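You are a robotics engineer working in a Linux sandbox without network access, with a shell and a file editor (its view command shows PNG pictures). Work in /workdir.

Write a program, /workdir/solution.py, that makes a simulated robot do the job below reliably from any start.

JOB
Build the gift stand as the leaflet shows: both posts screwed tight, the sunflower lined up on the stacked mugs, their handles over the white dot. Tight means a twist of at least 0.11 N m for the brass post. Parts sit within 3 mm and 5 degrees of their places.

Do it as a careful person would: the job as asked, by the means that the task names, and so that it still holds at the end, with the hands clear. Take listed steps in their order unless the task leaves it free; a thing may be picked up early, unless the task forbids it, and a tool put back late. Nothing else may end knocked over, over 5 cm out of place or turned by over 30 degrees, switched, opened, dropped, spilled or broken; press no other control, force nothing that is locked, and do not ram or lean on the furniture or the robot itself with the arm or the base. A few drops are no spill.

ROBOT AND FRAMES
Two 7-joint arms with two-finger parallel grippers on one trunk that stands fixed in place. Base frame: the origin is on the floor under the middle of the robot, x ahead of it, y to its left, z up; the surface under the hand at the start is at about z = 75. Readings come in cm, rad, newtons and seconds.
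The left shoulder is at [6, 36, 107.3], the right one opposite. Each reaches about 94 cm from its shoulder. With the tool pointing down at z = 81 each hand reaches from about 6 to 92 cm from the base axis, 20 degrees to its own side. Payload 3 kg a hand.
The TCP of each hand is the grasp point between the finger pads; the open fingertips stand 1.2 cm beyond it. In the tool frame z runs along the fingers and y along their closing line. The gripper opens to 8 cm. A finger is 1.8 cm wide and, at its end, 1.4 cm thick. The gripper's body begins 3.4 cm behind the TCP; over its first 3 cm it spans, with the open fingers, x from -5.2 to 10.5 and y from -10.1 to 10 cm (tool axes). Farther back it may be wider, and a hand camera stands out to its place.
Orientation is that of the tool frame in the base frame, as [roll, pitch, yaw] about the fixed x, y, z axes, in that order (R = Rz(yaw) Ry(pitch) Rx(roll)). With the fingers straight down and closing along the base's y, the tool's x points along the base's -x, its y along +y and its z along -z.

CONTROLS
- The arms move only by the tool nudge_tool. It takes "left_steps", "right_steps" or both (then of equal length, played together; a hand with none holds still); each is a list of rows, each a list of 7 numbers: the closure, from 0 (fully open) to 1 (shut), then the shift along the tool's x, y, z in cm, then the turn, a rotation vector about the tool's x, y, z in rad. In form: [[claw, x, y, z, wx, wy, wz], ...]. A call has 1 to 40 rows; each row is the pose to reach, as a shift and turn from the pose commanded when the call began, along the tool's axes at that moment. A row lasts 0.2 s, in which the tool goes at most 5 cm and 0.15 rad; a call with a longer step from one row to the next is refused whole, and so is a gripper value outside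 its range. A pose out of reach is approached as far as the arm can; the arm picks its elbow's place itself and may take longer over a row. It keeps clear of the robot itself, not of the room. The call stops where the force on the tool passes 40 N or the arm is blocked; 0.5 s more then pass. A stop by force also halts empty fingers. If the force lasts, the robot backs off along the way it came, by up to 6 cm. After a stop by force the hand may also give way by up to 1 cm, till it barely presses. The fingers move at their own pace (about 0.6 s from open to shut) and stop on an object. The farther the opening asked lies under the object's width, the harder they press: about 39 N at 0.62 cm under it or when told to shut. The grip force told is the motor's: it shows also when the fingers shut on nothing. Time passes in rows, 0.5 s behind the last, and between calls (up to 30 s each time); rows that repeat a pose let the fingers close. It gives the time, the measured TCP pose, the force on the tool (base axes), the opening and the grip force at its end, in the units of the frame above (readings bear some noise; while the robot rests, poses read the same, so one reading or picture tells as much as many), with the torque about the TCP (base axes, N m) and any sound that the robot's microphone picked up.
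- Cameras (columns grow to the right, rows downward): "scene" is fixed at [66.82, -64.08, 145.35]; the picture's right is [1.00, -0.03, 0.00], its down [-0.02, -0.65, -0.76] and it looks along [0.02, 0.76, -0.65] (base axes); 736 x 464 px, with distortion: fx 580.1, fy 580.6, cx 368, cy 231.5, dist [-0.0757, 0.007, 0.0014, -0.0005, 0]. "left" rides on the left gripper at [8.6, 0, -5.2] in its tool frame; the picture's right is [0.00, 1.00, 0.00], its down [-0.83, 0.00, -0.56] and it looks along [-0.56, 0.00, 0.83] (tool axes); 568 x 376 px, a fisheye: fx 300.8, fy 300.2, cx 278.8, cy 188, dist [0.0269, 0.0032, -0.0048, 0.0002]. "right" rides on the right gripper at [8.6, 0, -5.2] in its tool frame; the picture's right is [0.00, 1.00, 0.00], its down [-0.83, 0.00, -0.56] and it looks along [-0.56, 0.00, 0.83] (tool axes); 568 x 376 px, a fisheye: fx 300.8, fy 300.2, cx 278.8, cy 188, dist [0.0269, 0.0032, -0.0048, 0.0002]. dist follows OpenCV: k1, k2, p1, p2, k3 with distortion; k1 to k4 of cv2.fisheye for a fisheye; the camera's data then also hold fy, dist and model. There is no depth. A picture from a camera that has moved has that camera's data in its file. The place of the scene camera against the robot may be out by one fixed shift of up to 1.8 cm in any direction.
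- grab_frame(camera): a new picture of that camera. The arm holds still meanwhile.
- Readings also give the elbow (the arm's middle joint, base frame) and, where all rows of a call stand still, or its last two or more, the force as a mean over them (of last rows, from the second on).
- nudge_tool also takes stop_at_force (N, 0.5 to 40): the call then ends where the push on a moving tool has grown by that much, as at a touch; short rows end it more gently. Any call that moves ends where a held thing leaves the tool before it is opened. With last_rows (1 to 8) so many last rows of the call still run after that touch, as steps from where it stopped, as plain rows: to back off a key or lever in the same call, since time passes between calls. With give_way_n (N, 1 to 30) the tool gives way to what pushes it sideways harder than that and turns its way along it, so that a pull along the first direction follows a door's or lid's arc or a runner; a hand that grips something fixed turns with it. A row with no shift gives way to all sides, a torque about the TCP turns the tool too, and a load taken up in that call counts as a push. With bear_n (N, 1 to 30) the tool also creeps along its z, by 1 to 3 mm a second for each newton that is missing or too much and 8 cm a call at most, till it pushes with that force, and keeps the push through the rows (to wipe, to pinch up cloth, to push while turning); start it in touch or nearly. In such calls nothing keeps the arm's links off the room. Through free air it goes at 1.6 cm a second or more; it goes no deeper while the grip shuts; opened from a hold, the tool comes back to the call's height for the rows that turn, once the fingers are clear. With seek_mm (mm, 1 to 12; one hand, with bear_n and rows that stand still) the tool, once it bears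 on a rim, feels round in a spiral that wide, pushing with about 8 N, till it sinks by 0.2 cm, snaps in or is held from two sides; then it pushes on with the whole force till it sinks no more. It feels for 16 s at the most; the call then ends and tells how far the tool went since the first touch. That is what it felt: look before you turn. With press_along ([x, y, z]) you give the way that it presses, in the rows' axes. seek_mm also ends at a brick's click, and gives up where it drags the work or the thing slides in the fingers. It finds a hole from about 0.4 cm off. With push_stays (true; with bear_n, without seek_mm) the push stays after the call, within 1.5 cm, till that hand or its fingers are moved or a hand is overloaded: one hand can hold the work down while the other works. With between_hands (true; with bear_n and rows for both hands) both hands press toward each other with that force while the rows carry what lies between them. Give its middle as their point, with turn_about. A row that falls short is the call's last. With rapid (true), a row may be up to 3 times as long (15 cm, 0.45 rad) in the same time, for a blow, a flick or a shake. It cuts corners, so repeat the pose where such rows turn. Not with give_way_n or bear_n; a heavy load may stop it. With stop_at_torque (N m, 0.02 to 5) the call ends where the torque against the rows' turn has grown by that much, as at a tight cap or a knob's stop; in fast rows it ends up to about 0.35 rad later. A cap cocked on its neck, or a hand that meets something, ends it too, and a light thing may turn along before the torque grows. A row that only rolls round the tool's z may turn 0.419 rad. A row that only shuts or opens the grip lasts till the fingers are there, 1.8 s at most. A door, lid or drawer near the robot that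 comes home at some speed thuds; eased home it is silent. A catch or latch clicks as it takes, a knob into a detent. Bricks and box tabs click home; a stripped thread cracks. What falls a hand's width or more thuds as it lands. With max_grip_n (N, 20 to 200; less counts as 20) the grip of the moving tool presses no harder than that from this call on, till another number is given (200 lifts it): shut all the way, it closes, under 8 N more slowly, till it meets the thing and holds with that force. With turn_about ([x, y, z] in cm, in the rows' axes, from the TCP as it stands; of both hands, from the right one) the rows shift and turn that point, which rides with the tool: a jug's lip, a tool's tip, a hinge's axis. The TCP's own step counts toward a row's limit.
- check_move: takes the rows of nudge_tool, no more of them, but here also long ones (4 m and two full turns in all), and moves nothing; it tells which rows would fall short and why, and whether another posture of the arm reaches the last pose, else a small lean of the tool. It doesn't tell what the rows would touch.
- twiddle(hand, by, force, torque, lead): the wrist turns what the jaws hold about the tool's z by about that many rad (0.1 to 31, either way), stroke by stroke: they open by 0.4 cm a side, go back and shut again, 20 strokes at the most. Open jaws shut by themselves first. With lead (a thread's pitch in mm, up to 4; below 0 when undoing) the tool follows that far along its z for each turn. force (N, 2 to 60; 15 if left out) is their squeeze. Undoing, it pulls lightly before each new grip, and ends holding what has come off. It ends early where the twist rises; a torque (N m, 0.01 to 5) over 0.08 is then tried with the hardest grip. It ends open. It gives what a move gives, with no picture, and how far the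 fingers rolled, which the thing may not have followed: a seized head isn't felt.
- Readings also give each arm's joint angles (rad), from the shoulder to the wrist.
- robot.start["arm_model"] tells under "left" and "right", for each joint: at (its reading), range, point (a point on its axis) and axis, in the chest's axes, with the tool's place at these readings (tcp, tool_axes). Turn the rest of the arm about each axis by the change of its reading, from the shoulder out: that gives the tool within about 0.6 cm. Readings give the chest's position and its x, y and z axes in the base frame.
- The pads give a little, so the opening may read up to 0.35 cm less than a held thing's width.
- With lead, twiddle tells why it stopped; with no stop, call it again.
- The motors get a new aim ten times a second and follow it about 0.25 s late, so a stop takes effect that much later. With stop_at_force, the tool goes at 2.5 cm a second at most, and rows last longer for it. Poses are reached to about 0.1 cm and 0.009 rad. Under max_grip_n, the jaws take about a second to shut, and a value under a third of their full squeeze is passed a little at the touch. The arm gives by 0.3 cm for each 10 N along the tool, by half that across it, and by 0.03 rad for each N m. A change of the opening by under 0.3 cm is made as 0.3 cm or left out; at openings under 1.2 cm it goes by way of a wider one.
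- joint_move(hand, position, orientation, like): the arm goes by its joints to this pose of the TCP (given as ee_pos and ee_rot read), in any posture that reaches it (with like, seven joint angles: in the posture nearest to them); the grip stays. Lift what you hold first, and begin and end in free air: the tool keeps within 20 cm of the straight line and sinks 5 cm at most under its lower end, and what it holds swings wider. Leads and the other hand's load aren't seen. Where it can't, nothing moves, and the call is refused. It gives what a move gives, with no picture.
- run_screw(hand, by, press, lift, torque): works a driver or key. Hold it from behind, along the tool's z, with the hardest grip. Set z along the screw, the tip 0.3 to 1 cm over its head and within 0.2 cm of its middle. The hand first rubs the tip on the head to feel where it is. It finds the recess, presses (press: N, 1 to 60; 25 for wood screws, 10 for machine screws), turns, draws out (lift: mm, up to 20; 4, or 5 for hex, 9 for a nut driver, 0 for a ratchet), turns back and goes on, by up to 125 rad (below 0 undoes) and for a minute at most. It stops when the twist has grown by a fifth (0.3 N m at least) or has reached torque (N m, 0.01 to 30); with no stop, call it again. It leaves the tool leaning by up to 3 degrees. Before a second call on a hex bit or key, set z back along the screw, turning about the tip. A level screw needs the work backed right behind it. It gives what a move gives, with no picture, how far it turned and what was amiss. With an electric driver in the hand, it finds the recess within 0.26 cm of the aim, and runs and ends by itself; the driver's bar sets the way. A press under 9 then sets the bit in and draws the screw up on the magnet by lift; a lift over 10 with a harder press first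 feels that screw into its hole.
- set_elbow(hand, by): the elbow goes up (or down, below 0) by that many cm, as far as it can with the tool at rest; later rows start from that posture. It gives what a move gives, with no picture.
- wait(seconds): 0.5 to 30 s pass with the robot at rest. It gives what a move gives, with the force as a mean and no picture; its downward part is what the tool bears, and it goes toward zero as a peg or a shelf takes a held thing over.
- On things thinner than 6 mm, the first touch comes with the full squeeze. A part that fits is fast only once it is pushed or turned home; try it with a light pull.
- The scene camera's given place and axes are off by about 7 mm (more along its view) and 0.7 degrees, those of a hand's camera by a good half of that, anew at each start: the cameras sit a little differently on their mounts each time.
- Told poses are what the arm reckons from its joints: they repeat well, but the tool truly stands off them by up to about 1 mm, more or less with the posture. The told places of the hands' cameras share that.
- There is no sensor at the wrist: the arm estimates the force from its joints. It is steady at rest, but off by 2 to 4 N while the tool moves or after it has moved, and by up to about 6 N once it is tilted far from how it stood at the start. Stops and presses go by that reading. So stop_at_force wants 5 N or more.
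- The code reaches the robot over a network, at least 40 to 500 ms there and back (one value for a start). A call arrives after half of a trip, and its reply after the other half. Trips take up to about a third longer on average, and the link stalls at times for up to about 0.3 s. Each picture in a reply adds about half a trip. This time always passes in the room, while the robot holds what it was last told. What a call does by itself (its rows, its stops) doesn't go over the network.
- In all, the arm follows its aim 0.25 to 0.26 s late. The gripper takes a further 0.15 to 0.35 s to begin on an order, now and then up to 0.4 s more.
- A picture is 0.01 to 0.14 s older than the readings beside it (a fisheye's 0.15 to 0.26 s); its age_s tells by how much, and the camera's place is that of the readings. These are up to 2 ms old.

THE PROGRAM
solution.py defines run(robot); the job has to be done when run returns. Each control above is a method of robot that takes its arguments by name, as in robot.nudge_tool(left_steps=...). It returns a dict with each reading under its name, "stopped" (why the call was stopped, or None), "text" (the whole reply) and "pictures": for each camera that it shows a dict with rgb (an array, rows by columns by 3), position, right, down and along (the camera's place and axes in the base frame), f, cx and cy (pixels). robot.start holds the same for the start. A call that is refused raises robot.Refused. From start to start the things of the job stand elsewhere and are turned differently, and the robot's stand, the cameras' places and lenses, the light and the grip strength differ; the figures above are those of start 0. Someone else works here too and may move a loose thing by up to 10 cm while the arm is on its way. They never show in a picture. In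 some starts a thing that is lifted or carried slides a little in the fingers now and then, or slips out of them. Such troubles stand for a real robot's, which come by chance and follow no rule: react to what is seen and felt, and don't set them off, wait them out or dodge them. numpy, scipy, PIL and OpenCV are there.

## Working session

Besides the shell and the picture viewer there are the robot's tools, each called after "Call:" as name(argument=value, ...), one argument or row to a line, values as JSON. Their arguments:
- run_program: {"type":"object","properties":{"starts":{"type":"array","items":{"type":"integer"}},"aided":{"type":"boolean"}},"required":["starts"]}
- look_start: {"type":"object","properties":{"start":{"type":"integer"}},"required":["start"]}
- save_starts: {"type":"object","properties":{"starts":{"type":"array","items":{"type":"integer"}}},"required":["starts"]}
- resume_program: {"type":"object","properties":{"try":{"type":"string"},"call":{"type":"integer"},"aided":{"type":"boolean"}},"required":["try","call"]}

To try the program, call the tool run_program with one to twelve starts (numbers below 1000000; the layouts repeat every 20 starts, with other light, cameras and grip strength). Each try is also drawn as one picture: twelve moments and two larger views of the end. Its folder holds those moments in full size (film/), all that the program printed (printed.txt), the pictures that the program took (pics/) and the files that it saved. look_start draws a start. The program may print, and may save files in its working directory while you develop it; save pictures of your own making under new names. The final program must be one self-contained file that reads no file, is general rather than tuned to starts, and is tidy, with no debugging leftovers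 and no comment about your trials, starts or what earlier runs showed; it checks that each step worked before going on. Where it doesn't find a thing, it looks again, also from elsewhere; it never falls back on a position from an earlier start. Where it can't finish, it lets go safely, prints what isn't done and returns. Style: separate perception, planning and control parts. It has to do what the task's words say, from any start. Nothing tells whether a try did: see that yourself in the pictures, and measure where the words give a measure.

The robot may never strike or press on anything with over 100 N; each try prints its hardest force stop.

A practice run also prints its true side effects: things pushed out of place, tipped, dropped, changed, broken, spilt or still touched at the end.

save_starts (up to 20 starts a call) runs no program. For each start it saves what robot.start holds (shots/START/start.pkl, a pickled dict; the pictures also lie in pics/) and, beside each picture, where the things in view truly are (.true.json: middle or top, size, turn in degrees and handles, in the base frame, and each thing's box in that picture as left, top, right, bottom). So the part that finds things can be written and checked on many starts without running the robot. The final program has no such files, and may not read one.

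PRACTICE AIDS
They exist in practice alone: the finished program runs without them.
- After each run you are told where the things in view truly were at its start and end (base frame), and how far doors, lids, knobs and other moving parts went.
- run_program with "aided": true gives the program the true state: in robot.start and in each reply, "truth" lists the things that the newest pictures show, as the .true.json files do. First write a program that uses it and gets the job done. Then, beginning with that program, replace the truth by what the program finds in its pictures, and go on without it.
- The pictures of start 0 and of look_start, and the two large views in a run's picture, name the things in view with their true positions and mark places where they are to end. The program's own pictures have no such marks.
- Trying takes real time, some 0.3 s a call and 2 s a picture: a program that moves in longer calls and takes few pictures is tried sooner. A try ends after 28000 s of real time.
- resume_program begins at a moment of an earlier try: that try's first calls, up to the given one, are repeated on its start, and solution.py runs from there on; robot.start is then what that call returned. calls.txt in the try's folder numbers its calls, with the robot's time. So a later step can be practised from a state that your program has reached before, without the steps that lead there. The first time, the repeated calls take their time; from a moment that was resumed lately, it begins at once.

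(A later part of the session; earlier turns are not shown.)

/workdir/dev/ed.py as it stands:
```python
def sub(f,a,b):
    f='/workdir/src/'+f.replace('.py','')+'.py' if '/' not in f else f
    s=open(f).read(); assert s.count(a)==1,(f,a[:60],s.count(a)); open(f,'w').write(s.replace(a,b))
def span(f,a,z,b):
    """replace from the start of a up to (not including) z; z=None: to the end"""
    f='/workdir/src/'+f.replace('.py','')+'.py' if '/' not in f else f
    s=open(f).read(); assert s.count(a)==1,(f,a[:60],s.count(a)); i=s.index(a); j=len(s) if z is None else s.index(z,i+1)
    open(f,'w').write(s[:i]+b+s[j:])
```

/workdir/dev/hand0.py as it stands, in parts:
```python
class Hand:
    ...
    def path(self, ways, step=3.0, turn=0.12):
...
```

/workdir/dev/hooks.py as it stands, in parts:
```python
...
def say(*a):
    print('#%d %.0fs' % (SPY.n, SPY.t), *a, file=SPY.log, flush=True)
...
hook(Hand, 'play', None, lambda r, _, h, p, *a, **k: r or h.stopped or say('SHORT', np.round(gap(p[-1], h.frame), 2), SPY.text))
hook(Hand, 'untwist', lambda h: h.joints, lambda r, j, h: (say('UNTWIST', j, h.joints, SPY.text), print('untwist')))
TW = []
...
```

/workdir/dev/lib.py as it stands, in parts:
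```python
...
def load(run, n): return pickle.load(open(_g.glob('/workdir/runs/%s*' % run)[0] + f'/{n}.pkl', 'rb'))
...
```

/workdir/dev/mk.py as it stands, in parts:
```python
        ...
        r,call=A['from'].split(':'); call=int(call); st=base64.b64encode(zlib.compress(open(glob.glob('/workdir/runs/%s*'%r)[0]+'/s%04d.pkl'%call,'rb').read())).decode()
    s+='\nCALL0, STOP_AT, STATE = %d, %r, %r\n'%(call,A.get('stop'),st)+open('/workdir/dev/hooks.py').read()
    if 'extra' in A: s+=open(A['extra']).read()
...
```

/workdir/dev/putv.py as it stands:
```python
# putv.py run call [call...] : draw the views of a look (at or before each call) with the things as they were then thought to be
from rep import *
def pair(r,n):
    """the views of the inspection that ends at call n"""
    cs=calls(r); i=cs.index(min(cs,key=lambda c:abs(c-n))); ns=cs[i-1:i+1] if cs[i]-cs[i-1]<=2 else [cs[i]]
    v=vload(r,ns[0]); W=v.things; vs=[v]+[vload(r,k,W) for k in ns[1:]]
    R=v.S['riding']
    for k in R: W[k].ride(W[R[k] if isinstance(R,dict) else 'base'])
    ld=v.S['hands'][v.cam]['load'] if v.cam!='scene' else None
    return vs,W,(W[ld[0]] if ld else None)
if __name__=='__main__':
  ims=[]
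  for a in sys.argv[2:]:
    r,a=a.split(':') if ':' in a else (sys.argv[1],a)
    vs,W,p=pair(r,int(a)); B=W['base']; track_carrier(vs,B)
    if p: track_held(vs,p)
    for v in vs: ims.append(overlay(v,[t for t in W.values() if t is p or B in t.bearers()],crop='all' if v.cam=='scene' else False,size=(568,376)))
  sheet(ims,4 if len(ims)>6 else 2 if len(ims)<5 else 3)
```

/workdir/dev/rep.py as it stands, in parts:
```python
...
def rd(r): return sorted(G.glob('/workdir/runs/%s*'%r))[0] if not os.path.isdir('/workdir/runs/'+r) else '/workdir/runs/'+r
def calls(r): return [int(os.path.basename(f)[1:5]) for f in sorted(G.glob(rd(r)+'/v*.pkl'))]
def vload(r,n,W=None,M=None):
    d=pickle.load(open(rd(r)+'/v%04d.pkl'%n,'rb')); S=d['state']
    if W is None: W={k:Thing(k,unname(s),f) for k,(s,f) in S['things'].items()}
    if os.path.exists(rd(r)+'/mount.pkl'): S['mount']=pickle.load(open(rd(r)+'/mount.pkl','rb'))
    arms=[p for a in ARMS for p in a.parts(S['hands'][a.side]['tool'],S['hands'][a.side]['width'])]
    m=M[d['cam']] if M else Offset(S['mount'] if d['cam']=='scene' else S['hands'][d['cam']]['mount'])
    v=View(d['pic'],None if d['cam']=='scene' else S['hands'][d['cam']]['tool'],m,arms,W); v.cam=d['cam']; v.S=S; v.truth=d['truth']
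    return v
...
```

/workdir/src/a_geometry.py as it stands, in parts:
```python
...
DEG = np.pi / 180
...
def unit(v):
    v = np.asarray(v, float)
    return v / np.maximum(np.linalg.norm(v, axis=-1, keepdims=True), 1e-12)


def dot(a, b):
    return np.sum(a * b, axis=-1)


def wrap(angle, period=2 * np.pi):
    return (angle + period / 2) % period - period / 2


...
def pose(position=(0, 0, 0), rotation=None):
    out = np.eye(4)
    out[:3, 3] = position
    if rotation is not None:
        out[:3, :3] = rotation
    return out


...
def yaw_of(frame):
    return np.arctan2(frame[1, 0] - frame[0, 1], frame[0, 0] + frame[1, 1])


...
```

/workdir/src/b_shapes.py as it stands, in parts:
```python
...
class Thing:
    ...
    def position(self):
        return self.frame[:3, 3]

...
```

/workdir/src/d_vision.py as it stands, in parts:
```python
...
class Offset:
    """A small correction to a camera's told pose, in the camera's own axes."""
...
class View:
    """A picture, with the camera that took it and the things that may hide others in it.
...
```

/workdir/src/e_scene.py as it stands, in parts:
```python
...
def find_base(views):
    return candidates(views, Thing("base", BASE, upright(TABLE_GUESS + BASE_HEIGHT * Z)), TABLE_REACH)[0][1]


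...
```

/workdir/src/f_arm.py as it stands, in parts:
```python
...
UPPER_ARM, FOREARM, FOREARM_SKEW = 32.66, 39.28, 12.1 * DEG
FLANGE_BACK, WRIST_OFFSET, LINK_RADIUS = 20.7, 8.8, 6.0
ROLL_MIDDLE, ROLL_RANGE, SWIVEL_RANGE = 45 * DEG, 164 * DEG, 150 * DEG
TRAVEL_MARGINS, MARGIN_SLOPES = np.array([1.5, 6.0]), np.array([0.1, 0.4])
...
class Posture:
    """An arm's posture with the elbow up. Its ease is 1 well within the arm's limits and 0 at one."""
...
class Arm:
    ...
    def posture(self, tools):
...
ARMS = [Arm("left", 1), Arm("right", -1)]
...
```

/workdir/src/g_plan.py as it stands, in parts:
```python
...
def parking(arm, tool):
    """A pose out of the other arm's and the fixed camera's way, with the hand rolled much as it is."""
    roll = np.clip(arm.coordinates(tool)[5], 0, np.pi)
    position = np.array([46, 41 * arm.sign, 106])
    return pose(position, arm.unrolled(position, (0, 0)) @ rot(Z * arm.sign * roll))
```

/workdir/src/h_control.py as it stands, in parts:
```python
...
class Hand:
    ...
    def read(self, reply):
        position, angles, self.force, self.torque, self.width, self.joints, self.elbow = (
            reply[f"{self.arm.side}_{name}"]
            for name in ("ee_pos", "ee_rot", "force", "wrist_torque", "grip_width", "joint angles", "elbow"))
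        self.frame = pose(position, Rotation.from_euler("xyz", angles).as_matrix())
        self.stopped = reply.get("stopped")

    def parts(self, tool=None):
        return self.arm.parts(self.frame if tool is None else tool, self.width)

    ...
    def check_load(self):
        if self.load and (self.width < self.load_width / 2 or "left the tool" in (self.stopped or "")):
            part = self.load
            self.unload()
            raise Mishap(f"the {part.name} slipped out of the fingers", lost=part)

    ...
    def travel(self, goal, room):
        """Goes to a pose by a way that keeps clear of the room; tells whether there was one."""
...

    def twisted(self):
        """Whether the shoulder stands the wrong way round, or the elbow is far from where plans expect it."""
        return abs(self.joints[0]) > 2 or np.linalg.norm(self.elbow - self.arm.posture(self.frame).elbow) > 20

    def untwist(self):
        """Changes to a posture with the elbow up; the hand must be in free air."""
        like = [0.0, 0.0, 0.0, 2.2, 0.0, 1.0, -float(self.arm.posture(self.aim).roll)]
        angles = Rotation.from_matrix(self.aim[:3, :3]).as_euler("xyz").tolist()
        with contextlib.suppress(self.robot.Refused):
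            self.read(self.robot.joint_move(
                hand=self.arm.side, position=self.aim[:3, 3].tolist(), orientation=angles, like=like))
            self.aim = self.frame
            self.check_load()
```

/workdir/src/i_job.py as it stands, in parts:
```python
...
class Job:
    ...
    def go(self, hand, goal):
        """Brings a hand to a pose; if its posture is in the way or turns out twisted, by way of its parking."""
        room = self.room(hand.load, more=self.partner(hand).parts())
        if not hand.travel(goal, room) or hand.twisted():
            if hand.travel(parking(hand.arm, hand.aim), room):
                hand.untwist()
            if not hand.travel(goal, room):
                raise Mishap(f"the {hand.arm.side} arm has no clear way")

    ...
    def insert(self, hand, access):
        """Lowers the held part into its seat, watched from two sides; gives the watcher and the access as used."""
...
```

```bash
cd /workdir; grep -v contest runs/033_start81/log.txt | awk -F'[# ]' '$2>=640 && $2<720' | sed -e 's/T \[[^]]*\]//; s/J \[.*\] E[0-9]*//; s/\[array.*)\]//' | cut -c1-200 | grep -v 'carrier base'
```

```text
#640 1374s     l 33 c1.00 {'stop_at_force': 6.0} [85.24, -2.34, 99.53] F [0.9, -0.1, -0.2]  w 0.34  
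#640 1374s lower True dz 0.06 F [0.9, -0.1, -0.2]
#641 1376s     l 1 c0.84  [85.23, -2.34, 99.54] F [-0.1, -0.5, 0.4]  w 1.34  
#642 1378s     l 10 c0.84 {'stop_at_force': 10.0} [82.35, -2.24, 103.63] F [0.8, -1.0, -2.5]  w 1.34  
#646 1381s carrier bar 0.60 [85.56  8.41 96.05 -0.04  0.12 -0.51] moved [-0.04  0.01 -0.02 -0.14]  TRUE [85.6, 8.5, 96.6] yaw 90.0 tilt 0 z [96.0, 97.2]
#646 1381s seated spoon 3 0.71 off [ 0.09 -0.05 -0.03  0.15 -0.11 -0.21] TRUE [85.5, -2.3, 95.2] yaw -90.0 tilt 0 z [90.0, 100.4]
#646 1381s STEP spoon 1 cpu 335
#646 1381s approach spoon 2 l az2 p34D w0.4 s2.2
#647 1386s     l 1 c0.78  [82.35, -2.24, 103.62] F [1.3, -0.6, -2.2]  w 1.85  
#649 1390s     r 15 c0.00  [46.01, -40.98, 106.02] F [-0.5, 0.7, 0.1]  w 7.76  
#651 1393s     l 10 c0.78  [65.18, -12.25, 89.0] F [1.9, 0.2, -0.8]  w 1.85  
#653 1394s carrier spoon rack 0.70 [ 69.89 -12.05  74.98   0.     0.    -0.24] moved [-0.06  0.01  0.    0.02] [] TRUE [68.2, -12.0, 80.6] yaw -90.0 tilt 2 z [75.4, 85.8]
#653 1394s seated spoon 2 0.66 off [0. 0. 0. 0. 0. 0.] TRUE [68.2, -12.0, 80.6] yaw -90.0 tilt 2 z [75.4, 85.8]
#654 1396s     l 1 c0.78  [65.19, -12.25, 88.99] F [1.8, 0.2, -0.9]  w 1.85  
#655 1398s     l 10 c0.78 {'stop_at_force': 8.0} [67.92, -12.1, 84.82] F [1.0, -1.0, -0.6]  w 1.85  
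#656 1399s     l 1 c1.00  [67.91, -12.13, 84.86] F [1.7, -0.5, -0.1]  w 0.34  
#657 1403s     l 16 c1.00 {'stop_at_force': 15.0} [67.93, -12.11, 92.37] F [1.6, -0.9, -1.4]  w 0.34  
#657 1403s put spoon 2 l az-1 p35D w0.4 s1.3 [85.48  0.41 90.05 -0.04  0.12 -0.51] w 0.34
#659 1407s     l 14 c1.00  [85.11, 0.37, 109.61] F [2.1, -0.4, -1.2]  w 0.34  
#661 1412s     r 15 c0.00  [80.42, -18.47, 114.18] F [0.0, 0.6, -1.3]  w 7.76  
#661 1412s watch [ -8. -29.   8.]
#665 1415s carrier bar 0.59 [85.61  8.4  96.07 -0.06  0.09 -0.52] moved [ 0.04 -0.01  0.02 -0.01]  TRUE [85.6, 8.5, 96.6] yaw 90.0 tilt 0 z [96.0, 97.2]
#665 1415s held spoon 2 0.78 [ 85.45   0.33 100.25   0.07   0.45  -0.67] moved [-0.04 -0.02  0.07 -0.01  0.24  0.  ] TRUE [85.5, 0.4, 105.4] yaw -90.0 tilt 1 z [100.2, 110.6]
#666 1421s     l 7 c1.00 {'stop_at_force': 6.0} [85.19, 0.38, 107.09] F [0.5, -1.1, -1.8]  w 0.34  
#667 1428s     l 33 c1.00 {'stop_at_force': 6.0} [85.15, 0.35, 99.54] F [0.5, 0.1, -1.3]  w 0.34  
#667 1428s lower True dz 0.06 F [0.5, 0.1, -1.3]
#668 1429s     l 1 c0.84  [85.13, 0.39, 99.57] F [1.6, -0.4, -2.6]  w 1.34  
#669 1432s     l 10 c0.84 {'stop_at_force': 10.0} [82.33, 0.45, 103.67] F [2.9, 0.4, -1.5]  w 1.34  
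#673 1434s carrier bar 0.60 [85.56  8.4  96.07 -0.03  0.06 -0.6 ] moved [-0.05 -0.    0.   -0.09]  TRUE [85.6, 8.5, 96.6] yaw 90.0 tilt 0 z [96.0, 97.2]
#673 1434s seated spoon 2 0.70 off [-0.01 -0.03 -0.01 -0.24 -0.16 10.02] TRUE [85.5, 0.4, 95.2] yaw -90.0 tilt 0 z [90.0, 100.4]
#673 1434s MISHAP the spoon 2 sits off its place
#673 1434s STEP spoon 1 cpu 346
#673 1434s approach spoon 1 l az2 p33D w0.4 s1.7
#674 1439s     l 1 c0.78  [82.26, 0.42, 103.67] F [2.9, 0.5, -1.2]  w 1.85  
#676 1443s     r 15 c0.00  [45.97, -41.0, 105.97] F [-0.2, 2.2, 0.6]  w 7.76  
#678 1446s     l 11 c0.78  [61.86, -12.23, 89.0] F [1.6, -0.6, -1.4]  w 1.85  
#680 1448s carrier spoon rack 0.75 [ 69.92 -12.05  74.98   0.     0.    -0.34] moved [ 0.04 -0.    0.01 -0.1 ] [] TRUE [74.8, -12.0, 80.6] yaw -90.0 tilt 2 z [75.4, 85.8]
#680 1448s seated spoon 1 0.69 off [0. 0. 0. 0. 0. 0.] TRUE [64.9, -12.0, 80.6] yaw -90.0 tilt 2 z [75.4, 85.8]
#681 1449s     l 1 c0.78  [61.92, -12.22, 89.03] F [1.0, -0.3, -2.0]  w 1.85  
#682 1452s     l 10 c0.78 {'stop_at_force': 8.0} [64.71, -12.09, 84.93] F [1.0, -0.5, -1.0]  w 1.85  
#683 1453s     l 1 c1.00  [64.71, -12.1, 84.93] F [1.1, -0.6, -0.9]  w 0.34  
#684 1456s     l 16 c1.00 {'stop_at_force': 15.0} [64.73, -12.13, 92.39] F [1.4, -0.5, -3.2]  w 0.34  
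#684 1456s put spoon 1 l az-1 p35D w0.4 s1.3 [85.46  0.4  90.08 -0.03  0.06 -0.6 ] w 0.34
#686 1459s     l 11 c1.00  [85.03, 0.39, 109.77] F [1.1, -0.4, -1.8]  w 0.34  
#688 1464s     r 15 c0.00  [80.38, -18.55, 114.2] F [0.1, 1.1, -1.4]  w 7.76  
#688 1464s watch [ -8. -29.   8.]
#692 1467s carrier bar 0.56 [85.59  8.39 96.07 -0.05  0.05 -0.48] moved [ 0.04 -0.   -0.    0.12]  TRUE [85.6, 8.5, 96.6] yaw 90.0 tilt 0 z [96.0, 97.2]
#692 1467s held spoon 1 0.76 [ 85.37   0.37 100.32   0.25   0.27  -0.82] moved [-0.09 -0.02  0.06 -0.02  0.19  0.  ] TRUE [85.4, 0.4, 105.5] yaw -91.0 tilt 0 z [100.3, 110.7]
#693 1474s     l 7 c1.00 {'stop_at_force': 6.0} [85.24, 0.34, 107.25] F [1.1, -0.5, 0.7]  w 0.34  
#694 1476s     l 33 c1.00 {'stop_at_force': 6.0} [85.21, 0.29, 107.07] F [1.3, -0.5, 1.4]  w 0.34  stopped in row 9 (left hand): force
#694 1476s lower False dz 7.51 F [1.3, -0.5, 1.4]
#695 1479s     l 7 c1.00 {'stop_at_force': 12.0} [85.24, 0.39, 109.65] F [2.7, 0.7, -3.2]  w 0.34  
#699 1481s carrier bar 0.58 [85.62  8.5  96.09 -0.06  0.02 -0.56] moved [ 0.02  0.1   0.02 -0.08]  TRUE [85.6, 8.6, 96.6] yaw 89.0 tilt 0 z [96.0, 97.2]
#699 1481s held spoon 1 0.75 [ 85.54   0.37 100.17   0.04   0.2   -0.36] moved [ 0.01 -0.    0.01  0.03  0.04 -0.  ] TRUE [85.5, 0.4, 105.3] yaw -90.0 tilt 0 z [100.1, 110.5]
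#700 1487s     l 7 c1.00 {'stop_at_force': 6.0} [85.22, 0.41, 107.23] F [1.0, -3.2, 0.3]  w 0.34  
#701 1489s     l 33 c1.00 {'stop_at_force': 6.0} [85.19, 0.38, 107.07] F [0.5, -1.3, 1.3]  w 0.34  stopped in row 8 (left hand): force
#701 1489s lower False dz 7.50 F [0.5, -1.3, 1.3]
#702 1492s     l 7 c1.00 {'stop_at_force': 12.0} [85.21, 0.5, 109.68] F [1.4, -1.0, -1.7]  w 0.34  
#706 1494s carrier bar 0.56 [85.57  8.51 96.09 -0.1   0.   -0.09] moved [-0.05  0.01  0.    0.47]  TRUE [85.6, 8.6, 96.6] yaw 90.0 tilt 0 z [96.0, 97.2]
#706 1494s held spoon 1 0.75 [ 85.45   0.44 100.24  -0.22   0.22  -0.5 ] moved [-0.07  0.    0.01  0.02  0.07  0.  ] TRUE [85.5, 0.5, 105.4] yaw -90.0 tilt 0 z [100.2, 110.6]
#707 1500s     l 7 c1.00 {'stop_at_force': 6.0} [85.24, 0.56, 107.38] F [2.0, -2.8, 2.4]  w 0.34  
#708 1502s     l 33 c1.00 {'stop_at_force': 6.0} [85.26, 0.42, 107.14] F [1.1, -1.9, 0.9]  w 0.34  stopped in row 11 (left hand): force
#708 1502s lower False dz 7.57 F [1.1, -1.9, 0.9]
#709 1505s     l 7 c1.00 {'stop_at_force': 12.0} [85.28, 0.54, 109.58] F [1.9, -0.2, -1.1]  w 0.34  
#713 1508s carrier bar 0.56 [85.58  8.5  96.07 -0.12 -0.    0.45] moved [ 0.   -0.   -0.02  0.54]  TRUE [85.6, 8.6, 96.6] yaw 91.0 tilt 0 z [96.0, 97.2]
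#713 1508s held spoon 1 0.78 [ 85.62   0.49 100.11  -0.02  -0.37  -0.36] moved [ 0.04  0.    0.    0.02 -0.24  0.02] TRUE [85.6, 0.6, 105.3] yaw -90.0 tilt 0 z [100.0, 110.5]
#714 1514s     l 7 c1.00 {'stop_at_force': 6.0} [85.36, 0.3, 107.2] F [1.7, -0.9, 1.9]  w 0.34  
#715 1516s     l 33 c1.00 {'stop_at_force': 6.0} [85.34, 0.21, 107.05] F [1.5, -1.0, 2.1]  w 0.34  stopped in row 7 (left hand): force
#715 1516s lower False dz 7.50 F [1.5, -1.0, 2.1]
#716 1518s     l 7 c1.00 {'stop_at_force': 12.0} [85.32, 0.45, 109.61] F [1.5, -0.5, -1.8]  w 0.34  
```

```bash
cd /workdir; grep -v contest runs/033_start86/log.txt | awk -F'[# ]' '$2>=405 && $2<535' | grep -v 's     [lr] ' | sed -e 's/\[array.*)\]//' | cut -c1-200 | grep -v 'carrier base' | grep -v 'found \[\]'
```

```text
#410 860s resting blue mug 0.98 [ 79.58  22.87  74.94   0.     0.   -15.15] moved [-0.01 -0.03  0.    0.    0.   -0.15] TRUE [80.4, 22.7, 77.5] yaw -15.0 tilt 0 z [75.0, 80.0]
#414 868s put blue mug l az-40 p42U w5.5 s2.0 [ 80.67   3.52  85.44   0.     0.   -89.95] w 5.37
#416 872s MISHAP the blue mug slipped out of the fingers
#422 880s found [('blue mug', array([ 79.94,  20.13,  74.94,   0.  ,   0.  , -55.3 ]))]
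#422 880s STEP blue mug cpu 159
#422 880s approach blue mug l az-5 p42U w5.5 s1.8
#427 896s resting blue mug 0.39 [ 79.89  20.14  74.94   0.     0.   -53.59] moved [-0.04 -0.03  0.    0.    0.    1.7 ] TRUE [80.3, 20.2, 77.8] yaw 62.0 tilt 20 z [73.9, 81.7]
#427 896s MISHAP the blue mug is not where it was
#472 986s MISHAP the blue mug was not found
#479 1006s found [('blue mug', array([ 79.86,  20.12,  74.94,   0.  ,   0.  , -55.31]))]
#479 1006s STEP blue mug cpu 221
#479 1006s approach blue mug l az-5 p42U w5.5 s1.8
#483 1021s resting blue mug 0.39 [ 79.9   20.17  74.94   0.     0.   -55.23] moved [-0.02  0.05 -0.    0.    0.    0.09] TRUE [80.3, 20.2, 77.8] yaw 62.0 tilt 20 z [73.9, 81.7]
#483 1021s MISHAP the blue mug is not where it was
#489 1030s found [('blue mug', array([ 80.04,  20.25,  74.94,   0.  ,   0.  , -53.89]))]
#489 1030s STEP blue mug cpu 230
#489 1030s approach blue mug l az-4 p42U w5.5 s1.8
#493 1043s resting blue mug 0.41 [ 79.89  20.13  74.94   0.     0.   -51.08] moved [ 0.   -0.19 -0.    0.    0.    2.81] TRUE [80.3, 20.2, 77.8] yaw 62.0 tilt 20 z [73.9, 81.7]
#497 1051s put blue mug l az-40 p42U w5.5 s2.0 [ 80.67   3.52  85.44   0.     0.   -89.95] w 5.4
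#504 1072s watch [-15. -25.  11.]
#508 1074s held blue mug 0.68 [ 80.94   3.29  89.06  -0.24   5.39 -90.02] moved [ 0.23  0.27  0.13 -3.72  3.3   0.08] TRUE [81.8, 3.6, 91.6] yaw 32.0 tilt 5 z [88.8, 94.4]
#514 1086s watch [-15. -25.  10.]
#518 1089s held blue mug 0.65 [ 80.65   3.53  88.91  -0.27   0.13 -90.2 ] moved [-0.   -0.01  0.01 -0.1   0.04 -0.62] TRUE [81.4, 4.0, 91.5] yaw 33.0 tilt 1 z [88.9, 94.0]
#520 1096s lower False dz 0.24 F [-0.5, 0.3, 3.5]
#525 1102s held blue mug 0.68 [ 80.73   3.45  88.76  -0.24   0.18 -90.28] moved [ 0.04  0.05 -0.12 -0.39  0.22 -0.61] TRUE [81.5, 4.0, 91.3] yaw 35.0 tilt 1 z [88.7, 93.9]
#527 1109s lower True dz 0.07 F [-0.4, 0.9, 2.7]
#533 1116s seated blue mug 0.72 off [ 0.08  0.11  0.03 -0.06 -0.3  -2.2 ] TRUE [81.5, 4.1, 88.0] yaw 34.0 tilt 0 z [85.5, 90.5]
#533 1116s STEP orange mug cpu 248
#533 1116s approach orange mug l az175 p42U w5.5 s2.4
```

```bash
cd /workdir; cat > /tmp/wr2.py <<'E'
import sys; sys.path.insert(0,'/workdir/dev')
from rep import *
import re
D=[]
if not os.path.exists('/tmp/wr.pkl'):
  seen=set()
  for r in ['033_start%d'%s for s in (81,95,90,86,84,92)]:
    L=[(int(m[1]),m[2],m[3],m[4]) for m in re.finditer(r'#(\d+) \S+     ([lr]) .* J \[([^]]*)\] E(\d+)',open(rd(r)+'/log.txt').read())]
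    for n in calls(r):
        S=pickle.load(open(rd(r)+'/v%04d.pkl'%n,'rb'))['state']
        for a in ARMS:
            last=[x for x in L if x[0]<n and x[1]==a.side[0]]
            if not last or (r,last[-1][0]) in seen: continue
            seen.add((r,last[-1][0])); D.append((r,n,a.sign,S['hands'][a.side]['tool'],np.array(last[-1][2].split(),float),int(last[-1][3])))
  pickle.dump(D,open('/tmp/wr.pkl','wb'))
D=pickle.load(open('/tmp/wr.pkl','rb'))
def model(arm,tools,k,N):
    fingers = tools[..., :3, 2]
    flange = tools[..., :3, 3] - FLANGE_BACK * fingers
    outward=0*fingers
    for _ in range(N):
        wrist = flange - WRIST_OFFSET * outward
        stretch, ahead = np.linalg.norm(wrist - arm.shoulder, axis=-1), unit(wrist - arm.shoulder)
        up = unit(Z - ahead[..., 2:] * ahead)
        cosine = (stretch ** 2 + FOREARM ** 2 - UPPER_ARM ** 2) / (2 * stretch * FOREARM)
        rise = np.arccos(np.minimum(cosine, 1))[..., None]
        forearm = ahead * np.cos(rise + FOREARM_SKEW) - up * np.sin(rise + FOREARM_SKEW)
        outward = unit(forearm - dot(forearm, fingers)[..., None] * fingers + k*outward)
    bend = np.arctan2(dot(forearm,outward),dot(forearm, fingers))
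    swivel = np.arccos(np.clip(dot(np.cross(outward, fingers), np.cross(up, ahead)), -1, 1))
    roll = np.arctan2(dot(outward, tools[..., :3, 1]), -dot(outward, tools[..., :3, 0]))
    return bend,swivel,wrap(arm.sign*roll-ROLL_MIDDLE)+ROLL_MIDDLE
for k in (.15,.2,.25,.3,.4):
    e=np.array([np.abs(np.subtract(model(ARMS[s<0],t,k,5),model(ARMS[s<0],t,.25,40))) for r,n,s,t,J,E in D]); print(k,e.max(0),np.percentile(e,99,axis=0))
for r,n,s,t,J,E in D:
    b,w,ro=model(ARMS[s<0],t,.25,5)
    if (b<.24 or abs(ro+J[6])>.6) and not (n>690 and r[-2:] in('90','84') and n not in (729,759,846,727,710)): print(r[-2:],n,s,t[:3,3].round(),'f',t[:3,2].round(2),'bend %.2f sw %.2f roll %.1f'%(b,w,ro),'J',J,'E',E)
E
./py /tmp/wr2.py
```

```text
0.15 [0.03 0.26 0.26] [0. 0. 0.]
0.2 [0.   0.01 0.  ] [0. 0. 0.]
0.25 [0.   0.02 0.02] [0. 0. 0.]
0.3 [0.   0.05 0.04] [0.   0.01 0.01]
0.4 [0.01 0.14 0.12] [0.   0.02 0.02]
81 17 1 [ 75.  24. 103.] f [ 0.55 -0.1  -0.83] bend 0.24 sw 0.01 roll 3.2 J [-0.3  0.4  0.5  2.  -0.4  0.3 -2.8] E 5
81 340 1 [80.  9. 84.] f [ 0.51 -0.43 -0.75] bend 0.21 sw 1.23 roll -1.7 J [ 0.6  0.9 -0.3  1.4  1.5  0.3  1.6] E 4
81 348 1 [78. 11. 84.] f [ 0.51 -0.44 -0.74] bend 0.21 sw 1.42 roll -1.5 J [ 0.6  0.8 -0.2  1.6  1.6  0.3  1.5] E 3
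81 436 1 [78. 11. 93.] f [ 0.51 -0.44 -0.74] bend 0.24 sw 1.13 roll -1.8 J [ 0.5  0.6 -0.1  1.7  1.2  0.3  1.7] E 1
81 515 1 [63.  8. 94.] f [ 0.48 -0.28 -0.83] bend -0.02 sw 0.57 roll 0.6 J [ 0.7  0.3 -0.1  2.2  0.8  0.  -0.8] E 5
81 571 -1 [52.  9. 97.] f [ 0.54  0.14 -0.83] bend 0.34 sw 0.91 roll -1.3 J [-1.4 -0.5  2.2  2.2  0.1  0.2  0.6] E 12
95 39 -1 [ 45. -15. 101.] f [ 0.56  0.05 -0.83] bend 0.24 sw 0.93 roll 1.9 J [ 0.4 -0.4  0.1  2.8 -0.9  0.2 -2. ] E 1
95 470 1 [81.  4. 93.] f [ 0.52 -0.42 -0.74] bend 0.22 sw 0.84 roll -2.1 J [ 0.6  0.8 -0.1  1.5  1.   0.3  2.1] E 2
95 478 1 [78.  6. 93.] f [ 0.51 -0.43 -0.75] bend 0.20 sw 0.99 roll -2.0 J [ 0.5  0.7 -0.1  1.6  1.1  0.2  1.9] E 1
95 599 -1 [63. -1. 86.] f [-0.01  0.35 -0.94] bend 0.61 sw 0.56 roll 1.5 J [-0.4  1.   1.   1.8 -0.7  0.7 -0.7] E 20
95 727 -1 [ 66. -17.  89.] f [ 0.4  -0.01 -0.92] bend 0.23 sw 0.56 roll -0.9 J [ 0.3  0.4 -0.1  2.2 -0.5  0.2  0.8] E 1
90 582 1 [53.  0. 98.] f [ 0.54 -0.15 -0.83] bend 0.22 sw 0.98 roll -1.3 J [-1.3 -0.3  2.   2.4  0.2  0.1  0.3] E 12
90 669 -1 [ 63. -17.  89.] f [ 0.4   0.02 -0.92] bend 0.16 sw 0.56 roll -0.8 J [ 0.2  0.3  0.1  2.3 -0.6  0.2  0.9] E 0
90 729 -1 [ 63. -17.  87.] f [ 0.55  0.02 -0.83] bend 0.09 sw 1.60 roll -1.8 J [ 0.9  0.6 -0.7  1.9 -2.3 -0.3 -3.5] E 9
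90 759 -1 [ 68. -17.  93.] f [ 0.55  0.02 -0.83] bend 0.12 sw 0.99 roll -1.2 J [ 0.9  0.7 -0.8  1.6 -2.5 -0.5 -3.3] E 12
90 846 -1 [ 65. -18.  89.] f [ 0.53  0.07 -0.84] bend 0.02 sw 1.24 roll 1.8 J [ 0.9  0.7 -0.9  1.9 -1.9 -0.4 -0.8] E 11
86 45 1 [90. 17. 82.] f [ 0.7  -0.05 -0.71] bend 0.10 sw 0.84 roll 2.2 J [ 0.3  1.2 -0.2  1.2 -0.3  0.  -2.6] E 8
86 427 1 [76. 20. 83.] f [ 0.67 -0.06 -0.74] bend 0.01 sw 1.94 roll 1.2 J [ 0.6  0.9 -0.6  1.8 -1.  -0.4 -1.8] E 7
86 483 1 [76. 20. 83.] f [ 0.66 -0.06 -0.74] bend 0.01 sw 1.93 roll 1.2 J [ 0.6  0.9 -0.6  1.8 -1.  -0.4 -1.7] E 7
86 493 1 [76. 20. 83.] f [ 0.66 -0.04 -0.75] bend 0.03 sw 1.87 roll 1.2 J [ 0.6  0.9 -0.7  1.7 -1.1 -0.3 -1.7] E 8
86 506 1 [81.  4. 93.] f [ 0.51 -0.43 -0.74] bend 0.22 sw 0.86 roll -2.1 J [ 0.6  0.8 -0.2  1.5  1.1  0.3  2. ] E 2
86 516 1 [80.  4. 93.] f [ 0.56 -0.47 -0.68] bend 0.18 sw 1.21 roll -1.8 J [ 0.5  0.8 -0.1  1.5  1.3  0.2  1.8] E 2
86 523 1 [80.  4. 93.] f [ 0.57 -0.47 -0.68] bend 0.17 sw 1.24 roll -1.8 J [ 0.5  0.8 -0.   1.5  1.3  0.2  1.8] E 2
86 531 1 [77.  7. 93.] f [ 0.58 -0.46 -0.68] bend 0.15 sw 1.45 roll -1.5 J [0.4 0.7 0.1 1.6 1.4 0.1 1.6] E 2
86 673 1 [53.  0. 97.] f [ 0.54 -0.15 -0.83] bend 0.22 sw 0.99 roll -1.3 J [-1.3 -0.3  2.   2.4  0.2  0.1  0.3] E 12
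86 708 -1 [ 73.   4. 108.] f [ 0.55 -0.   -0.83] bend 0.69 sw 0.49 roll -0.9 J [-1.7 -1.   1.8  1.5  0.9  0.8  0.2] E 18
86 730 -1 [ 69. -17.  90.] f [ 0.39  0.04 -0.92] bend 0.23 sw 0.31 roll -0.5 J [ 0.2  0.5  0.   2.1 -0.4  0.2  0.6] E 1
86 789 -1 [ 63. -17.  87.] f [ 0.55  0.02 -0.83] bend 0.09 sw 1.62 roll -1.8 J [ 0.8  0.6 -0.7  1.9 -2.3 -0.2 -3.5] E 9
86 819 -1 [ 68. -17.  92.] f [ 0.56  0.02 -0.83] bend 0.11 sw 1.05 roll -1.2 J [ 0.9  0.7 -0.8  1.6 -2.5 -0.5 -3.3] E 12
86 826 -1 [ 68. -17.  93.] f [ 0.49  0.02 -0.87] bend 0.17 sw 0.63 roll -0.9 J [ 0.7  0.7 -0.5  1.4 -2.8 -0.6 -3. ] E 12
84 621 -1 [ 69. -17.  89.] f [ 0.4   0.03 -0.92] bend 0.23 sw 0.36 roll -0.6 J [ 0.5  0.5 -0.2  2.1 -0.1  0.2  0.4] E 3
84 680 -1 [ 63. -17.  87.] f [ 0.55  0.03 -0.83] bend 0.08 sw 1.65 roll -1.8 J [ 0.8  0.6 -0.6  1.9 -2.3 -0.2 -3.6] E 8
84 710 -1 [ 68. -17.  92.] f [ 0.55  0.03 -0.84] bend 0.10 sw 0.96 roll -1.1 J [ 0.8  0.7 -0.8  1.6 -2.4 -0.5 -3.3] E 12
84 727 -1 [ 62. -17.  89.] f [ 0.51  0.03 -0.86] bend 0.08 sw 1.25 roll 1.7 J [ 1.1  0.7 -1.   2.  -2.  -0.5 -0.7] E 14
92 343 1 [81.  4. 84.] f [ 0.53 -0.41 -0.75] bend 0.15 sw 1.05 roll -2.0 J [ 0.6  1.  -0.2  1.3  1.3  0.3  1.8] E 4
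92 351 1 [78.  6. 84.] f [ 0.53 -0.41 -0.75] bend 0.13 sw 1.29 roll -1.7 J [ 0.6  0.9 -0.2  1.5  1.4  0.2  1.7] E 4
92 591 1 [61. 18. 81.] f [ 0.55  0.32 -0.77] bend 0.52 sw 1.59 roll 0.8 J [ 1.3  0.8 -0.9  2.3 -0.6 -0.  -1.4] E 19
92 623 -1 [ 62. -17.  89.] f [ 0.51  0.02 -0.86] bend 0.09 sw 1.22 roll 1.7 J [-0.   0.4  0.2  2.2 -1.3  0.2 -1.7] E 4
92 656 -1 [ 69. -17.  89.] f [ 0.5   0.   -0.86] bend 0.14 sw 0.90 roll 2.0 J [-0.   0.5  0.3  2.  -1.1  0.2 -1.9] E 3
```

```bash
cd /workdir; cat > /tmp/e2.py <<'E'
import sys; sys.path.insert(0,'/workdir/dev')
from ed import *
sub('f_arm',"ROLL_MIDDLE, ROLL_RANGE, SWIVEL_RANGE = 45 * DEG, 164 * DEG, 150 * DEG","ROLL_MIDDLE, JOINT_TRAVEL, SINGULAR_BEND = 45 * DEG, 164 * DEG, -0.25")
span('f_arm',"        fingers = tools[..., :3, 2]","    def parts(self",'''        fingers = tools[..., :3, 2]
        flange, outward = tools[..., :3, 3] - FLANGE_BACK * fingers, 0 * fingers
        for _ in range(4):
            wrist = flange - WRIST_OFFSET * outward
            stretch, ahead = np.linalg.norm(wrist - self.shoulder, axis=-1), unit(wrist - self.shoulder)
            up = unit(Z - ahead[..., 2:] * ahead)
            cosine = (stretch ** 2 + FOREARM ** 2 - UPPER_ARM ** 2) / (2 * stretch * FOREARM)
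            rise = np.arccos(np.minimum(cosine, 1))[..., None]
            forearm = ahead * np.cos(rise + FOREARM_SKEW) - up * np.sin(rise + FOREARM_SKEW)
            outward = unit(forearm - dot(forearm, fingers)[..., None] * fingers - SINGULAR_BEND * outward)
        elbow = wrist - FOREARM * (ahead * np.cos(rise) - up * np.sin(rise))
        roll = np.arctan2(dot(outward, tools[..., :3, 1]), -dot(outward, tools[..., :3, 0]))
        roll = wrap(self.sign * roll - ROLL_MIDDLE)
        bend = np.arctan2(dot(forearm, outward), dot(forearm, fingers)) - SINGULAR_BEND
        swivel = np.arccos(np.clip(dot(np.cross(outward, fingers), np.cross(up, ahead)), -1, 1))
        wrist_room = bend * np.sin(np.minimum(JOINT_TRAVEL - swivel, np.pi / 2))
        ease = np.minimum.reduce([(UPPER_ARM + FOREARM - stretch) / 2.5, (JOINT_TRAVEL - np.abs(roll)) / 0.4,
                                  (wrist_room - 0.3) / 0.5, np.ones_like(bend)])
        return Posture(flange, wrist, elbow, roll + ROLL_MIDDLE, ease)

''')
span('h_control',"    def twisted(self)",None,'''    def twisted(self):
        """Whether the shoulder or the wrist stands the wrong way round, or the elbow is not where plans expect it."""
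        astray = np.linalg.norm(self.elbow - self.arm.posture(self.frame).elbow)
        return abs(self.joints[0]) > 2 or self.joints[5] < SINGULAR_BEND or astray > 24

    def untwist(self, goal):
        """Goes by the joints, through free air, to a pose in which the elbow is up."""
        like = [0.0, 0.0, 0.0, 2.2, 0.0, 1.0, -float(self.arm.posture(goal).roll)]
        angles = Rotation.from_matrix(goal[:3, :3]).as_euler("xyz").tolist()
        with contextlib.suppress(self.robot.Refused):
            self.read(self.robot.joint_move(
                hand=self.arm.side, position=goal[:3, 3].tolist(), orientation=angles, like=like))
            self.aim = self.frame
            self.check_load()
''')
sub('i_job','''            if hand.travel(parking(hand.arm, hand.aim), room):
                hand.untwist()
''','''            aside = parking(hand.arm, hand.aim)
            if hand.travel(aside, room) or hand.twisted():
                hand.untwist(aside)
''')
sub('/workdir/dev/hooks.py',"lambda h: h.joints, lambda r, j, h: (say('UNTWIST', j, h.joints, SPY.text), print('untwist'))","lambda h, g: h.joints, lambda r, j, h, g: say('UNTWIST', j, h.joints)")
E
./py /tmp/e2.py; ls shots; cat dev/surv.py dev/dry.py; cat > /tmp/fb.py <<'E'
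import sys; sys.path.insert(0,'/workdir/dev')
from rep import *
import json
for d in sorted(G.glob('/workdir/shots/*'),key=lambda d:int(d.split('/')[-1])):
    s=pickle.load(open(d+'/start.pkl','rb')); st=int(d.split('/')[-1])
    hands={a.side:(a,pose(s[a.side+'_ee_pos'],Rotation.from_euler('xyz',s[a.side+'_ee_rot']).as_matrix())) for a in ARMS}
    arms=[p for a,t in hands.values() for p in a.parts(t,8.)]
    V={k:View(s['pictures'][k],hands[k][1] if k in hands else None,Offset(),arms,{}) for k in ('left','right','scene')}
    y=3.5+(5 if st%20 in(1,8,13,14) else 10 if st%20 in (7,11) else 0); out=[]
    for ks in (['left','right'],['left','right','scene']):
        t0=time.time(); b=find_base([V[k] for k in ks]); out.append('%5.1f %4.0f %.1fs'%(np.linalg.norm(b.position[:2]-[81.9,y]),yaw_of(b.frame)/DEG,time.time()-t0))
    print(st,*out,sep=' | ',flush=True)
E
timeout 500 ./py /tmp/fb.py
```

```text
0
1
10
11
12
13
14
15
16
17
18
19
2
3
4
5
6
7
8
9
# surv.py runs : redo the survey offline
from calv import *
from evalp import true,errs
import cProfile,pstats
for r in sys.argv[1:]:
    if r[0]=='-': continue
    pr=cProfile.Profile(); '-p' in sys.argv and pr.enable()
    t=time.time(); fixed,vs,M,W=survey_views(r); base=find_base([fixed]); t1=time.time()
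    ok=calibrate(vs,base); W['base']=base; t2=time.time(); find_kit(vs,W); calibrate_fixed(fixed)
    bad=[]
    for n in PARTS:
        if n in W and (x:=true(vs,W[n])):
            d,y,tl=errs(W[n],x)
            if np.abs(d).max()>.25 or abs(y)>2 or abs(tl)>2: bad.append('%s %s %.1f %.1f'%(n,d,y,tl))
    print(r,ok,'%.2f'%support(vs,base),len(W),'cpu %.0f'%(time.time()-t),[n for n in PARTS if n not in W],'min',sorted((round(float(support(vs,W[n])),2),n) for n in PARTS if n in W)[:1],bad,flush=True)
    if '-p' in sys.argv: pr.disable(); pstats.Stats(pr).sort_stats('cumtime').print_stats(22)
import resource; print('peak MB',resource.getrusage(resource.RUSAGE_SELF).ru_maxrss//1024)
from lib import *
from lay import LAY
def world(st):
    T=LAY[st]; g=lambda k:[t for t in T if k in t['name']]; s=g('brass')[0]['centre'][1]+17; W={}
    def add(n,sh,f): W[n]=Thing(n,sh,f)
    add('base',BASE,upright((81.9,3.5+s,77))); add('rest',BAR_REST,upright((71.75,3.5+s,75)))
    for (n,(sh,pn,ps,pl)),p in zip(RACKS.items(),((85.2,-17),(69.85,-17),(63.2,-4.03))):
        add(n,sh,upright((p[0],p[1]+s,75)))
        for i,q in enumerate(pl): W['%s %d'%(pn,i+1)]=Thing('%s %d'%(pn,i+1),ps,pose(q),W[n])
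    for n in MUG_HUES:
        t=g(n.split()[0]+' st')[0]; add(n,MUG,upright(np.r_[t['centre'][:2],75]-.85*heading(t['yaw']*DEG),t['yaw']*DEG))
    t=g('bamboo')[0]; add('bar',BAR,upright(np.r_[t['centre'][:2],t['foot_top_z'][0]],(t['yaw']+90)*DEG))
    return W
def desc(a):
    R=a.tool[:3,:3]; f=R[:,2]; up=R[:,0]@(unit(f*[1,1,0]) if np.hypot(*f[:2])>.05 else X)>0
    return ('~' if not np.allclose(a.held,a.alike) else '')+'%s az%.0f p%.0f%s %.1f'%(a.arm.side[0],np.arctan2(*(f if np.hypot(*f[:2])>.05 else R[:,0])[1::-1])/DEG,np.arccos(-f[2])/DEG,'U' if up else 'D',a.score)
0 |   0.7    0 3.2s |   1.1   -0 3.4s
1 |   0.6    0 3.6s |   0.6    0 4.2s
2 |   0.6   -0 2.6s |   2.2    0 3.4s
3 |   0.4    0 3.9s |   0.4    0 4.9s
4 |   0.8   -0 3.4s |   0.8   -0 4.9s
5 |   0.2    0 3.1s |   1.2   -1 3.2s
6 |   0.4   -0 3.2s |   0.4   -0 3.8s
7 |   0.1   -0 2.6s |   0.1   -0 3.1s
8 |   0.5   -0 2.5s |   0.3    0 3.1s
9 |   2.8 -180 2.7s |   0.3    0 4.0s
10 |   0.9    0 3.1s |   1.4   -0 3.8s
11 |   0.3    0 2.3s |   1.2    2 2.9s
12 |   0.1    1 3.7s |   0.1    1 3.4s
13 |   0.4   -0 3.1s |   0.4   -0 3.2s
14 |   3.3 -180 3.3s |   0.6    1 3.3s
15 |   0.6   -1 3.0s |   1.5    0 3.2s
16 |   0.5   -0 2.6s |   0.8    0 3.3s
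17 |   0.6    0 2.5s |   0.5    0 3.3s
18 |   0.1    0 2.7s |   0.1    1 3.2s
19 |   0.7   -0 2.7s |   0.5   -0 3.3s
```

```bash
cd /workdir; cat dev/calv.py | head -30; sed -n 1,40p dev/evalp.py; ./py - <<'E'
import sys; sys.path.insert(0,'/workdir/dev')
from rep import *
r='031_start43'; n=calls(r); print(n[-10:]); v=vload(r,n[-1]); 
for t in v.truth[:30]: print({k:t[k] for k in t if k not in('box',)})
E
grep -h -E 'DROP|VIEWS' runs/031_start43/log.txt
```

```text
from rep import *
def survey_views(r):
    cs=calls(r)[:9]; M={k:Offset() for k in ('left','right','scene')}; W={}
    vs=[vload(r,n,W,M) for n in cs]
    return vs[0],vs[1:],M,W
if __name__=='__main__':
  for r in sys.argv[1:]:
    fixed,vs,M,W=survey_views(r)
    S=pickle.load(open(sorted(G.glob(rd(r)+'/s0*.pkl'))[0],'rb'))
    base=Thing('base',BASE,shifted(S['things']['base'][1],[.5,.5,0]))
    calibrate(vs,base)
    print(r,tw(base.frame),tw(M['left'].frame),tw(M['right'].frame))
    print('  base',np.array([support([v],base) for v in vs]),'pads',np.array([support([View(v.picture,v.tool,v.mount,[],{})],Thing('p',PADS,v.tool)) for v in vs]))
    print('  offs',np.array([np.linalg.norm(v.offset.frame[:3,3]) for v in vs]), 'cam in tool',[ (inverse(v.tool)@v.told)[:3,3].round(2).tolist() for v in vs[3:6]])
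# evalp.py kind [part] [runs] : redo tracking steps offline and compare with the truth
from putv import *
import re
def events(r):
    for l in open(rd(r)+'/log.txt'):
        m=re.match(r'#(\d+) \d+s (resting|held|released) (\w+(?: mug| \d)?) ',l)
        if m: yield int(m[1]),m[2],m[3]
def case(r,n,kind,name):
    cs=calls(r); n0=n-1 if n-1 in cs else n
    vs,W,_=pair(r,n0); vs=vs if n0<n else vs[:1]
    p=W[name]; B=W['base']
    if kind=='held':
        class H: frame=vs[0].tool
        p.ride(H)
    on=np.all(np.abs(apply(inverse(B.frame),p.centre)[:2])<(6.5,13.5))
    if on and kind!='resting': track_stand(vs,B)
    return vs,W,p,on
def true(vs,p):
    key=p.name.split()[0]+(' st' if 'mug' in p.name else ''); key=key.replace('bar','bamboo bar').replace('post','brass post')
    c=[x for v in vs for x in v.truth or [] if key in x['name']]
    return c and min(c,key=lambda x:np.linalg.norm(np.array(x['centre'])-p.centre))
def errs(p,x):
    d=p.centre-np.array(x['centre']); yaw=yaw_of(p.frame)/DEG; tilt=tilt_of(p.frame)/DEG
    if p.shape is MUG: return d,wrap(yaw-x['yaw'],360),tilt-x['tilt']
    if p.shape is COASTER:
        zs=apply(p.frame,p.shape.corners)[:,2]
        return d,(np.ptp(zs)-np.ptp(x['foot_top_z']))/7/DEG,abs(np.arcsin(p.frame[2,1]))/DEG-abs(x['tilt']-90)
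    return d,0 if p.shape is POST else wrap(yaw-x['yaw']-90,180),tilt-x['tilt']
def expected(W,p,on):
    B=W['base']
    if on:
        pl=min((B.frame@q for ns,qs in STEPS if p.name in ns for q in qs),key=lambda f:gap(f,p.frame)[0])
        yaw=yaw_of(pl) if p.shape not in (POST,BAR) else yaw_of(p.frame) if p.shape is POST else yaw_of(pl)+np.pi*round(wrap(yaw_of(p.frame)-yaw_of(pl))/np.pi)
        return upright(pl[:3,3]+HANDLING[p.shape].seat.rest*Z,yaw)
    return upright(p.position,yaw_of(p.frame))
RUNS=[os.path.basename(d) for d in sorted(G.glob('/workdir/runs/0*')) if os.path.basename(d)>='026' and os.path.exists(d+'/log.txt')]
def cases(kind,part='',runs=None):
    for r in runs or RUNS:
        for n,k,name in events(r):
            if k==kind and part in name and not (r=='026_start0' or r=='026_start1' and n>52):
[204, 218, 222, 226, 230, 237, 241, 245, 249, 252]
{'name': 'green stacking mug', 'centre': [75.9, 22.4, 77.5], 'size': [7.2, 5.5, 5.0], 'yaw': 163.0, 'tilt': 0, 'foot_top_z': [75.0, 80.0]}
{'name': 'teal stacking mug', 'centre': [61.6, 16.0, 77.5], 'size': [7.2, 5.5, 5.0], 'yaw': -158.0, 'tilt': 0, 'foot_top_z': [75.0, 80.0]}
{'name': 'blue stacking mug', 'centre': [94.0, 27.4, 77.5], 'size': [7.2, 5.5, 5.0], 'yaw': -17.0, 'tilt': 0, 'foot_top_z': [75.0, 80.0]}
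{'name': 'orange stacking mug', 'centre': [63.8, 25.0, 77.5], 'size': [7.2, 5.5, 5.0], 'yaw': 178.0, 'tilt': 0, 'foot_top_z': [75.0, 80.0]}
{'name': 'bamboo bar', 'centre': [71.7, 6.4, 76.8], 'size': [24.4, 2.4, 1.2], 'yaw': -90.0, 'tilt': 0, 'foot_top_z': [76.2, 77.4]}
{'name': 'sunflower coaster', 'centre': [20.4, 5.8, 4.8], 'size': [7.0, 7.0, 0.5], 'yaw': -87.0, 'tilt': 0, 'foot_top_z': [4.6, 5.1]}
{'name': 'mocha spoon', 'centre': [64.9, -17.0, 80.6], 'size': [1.3, 1.9, 10.4], 'yaw': -90.0, 'tilt': 2, 'foot_top_z': [75.4, 85.8]}
{'name': 'sunflower coaster', 'centre': [80.3, 11.1, 79.3], 'size': [7.0, 7.0, 0.5], 'yaw': 90.0, 'tilt': 90, 'foot_top_z': [75.8, 82.8]}
{'name': 'mocha spoon', 'centre': [68.2, -17.2, 80.6], 'size': [1.3, 1.9, 10.4], 'yaw': -104.0, 'tilt': 5, 'foot_top_z': [75.3, 85.9]}
{'name': 'sunflower coaster', 'centre': [80.4, -4.0, 79.3], 'size': [7.0, 7.0, 0.5], 'yaw': -90.0, 'tilt': 88, 'foot_top_z': [75.8, 82.8]}
{'name': 'mocha spoon', 'centre': [83.6, -8.7, 77.4], 'size': [1.3, 1.9, 10.4], 'yaw': -22.0, 'tilt': 83, 'foot_top_z': [75.7, 79.1]}
{'name': 'sunflower coaster', 'centre': [80.2, -7.0, 79.3], 'size': [7.0, 7.0, 0.5], 'yaw': -90.0, 'tilt': 88, 'foot_top_z': [75.8, 82.8]}
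{'name': 'mocha spoon', 'centre': [74.8, -17.0, 80.6], 'size': [1.3, 1.9, 10.4], 'yaw': -90.0, 'tilt': 2, 'foot_top_z': [75.4, 85.8]}
{'name': 'brass post', 'centre': [81.8, -17.0, 85.7], 'size': [2.2, 2.2, 20.6], 'yaw': -90.0, 'tilt': 0, 'foot_top_z': [75.4, 96.0]}
{'name': 'brass post', 'centre': [78.0, -12.3, 85.3], 'size': [2.2, 2.2, 20.6], 'yaw': -90.0, 'tilt': 0, 'foot_top_z': [75.0, 95.6]}
{'name': 'tape spool', 'centre': [61.7, -41.0, 77.1], 'size': [4.8, 4.8, 2.9], 'yaw': -90.0, 'tilt': 0, 'foot_top_z': [75.6, 78.5]}
#144 287s DROP coaster 4 late [66.89  2.27 82.55  0.32 -0.2   0.33]
#156 317s DROP spoon 2 late [ 68.12 -16.9   90.32   1.45   1.5    8.41]
#170 347s DROP spoon 3 late [ 77.96 -13.33  90.84   1.35   1.89   1.24]
#184 374s DROP bar late [ 75.88   4.3   87.14   0.5    0.18 179.9 ]
#195 393s DROP orange mug early [ 64.71  24.81  78.44   0.29   0.08 178.22]
#210 430s DROP post 2 late [ 78.24 -12.13  89.82   0.09  -0.35 -30.89]
#211 433s VIEWS
```

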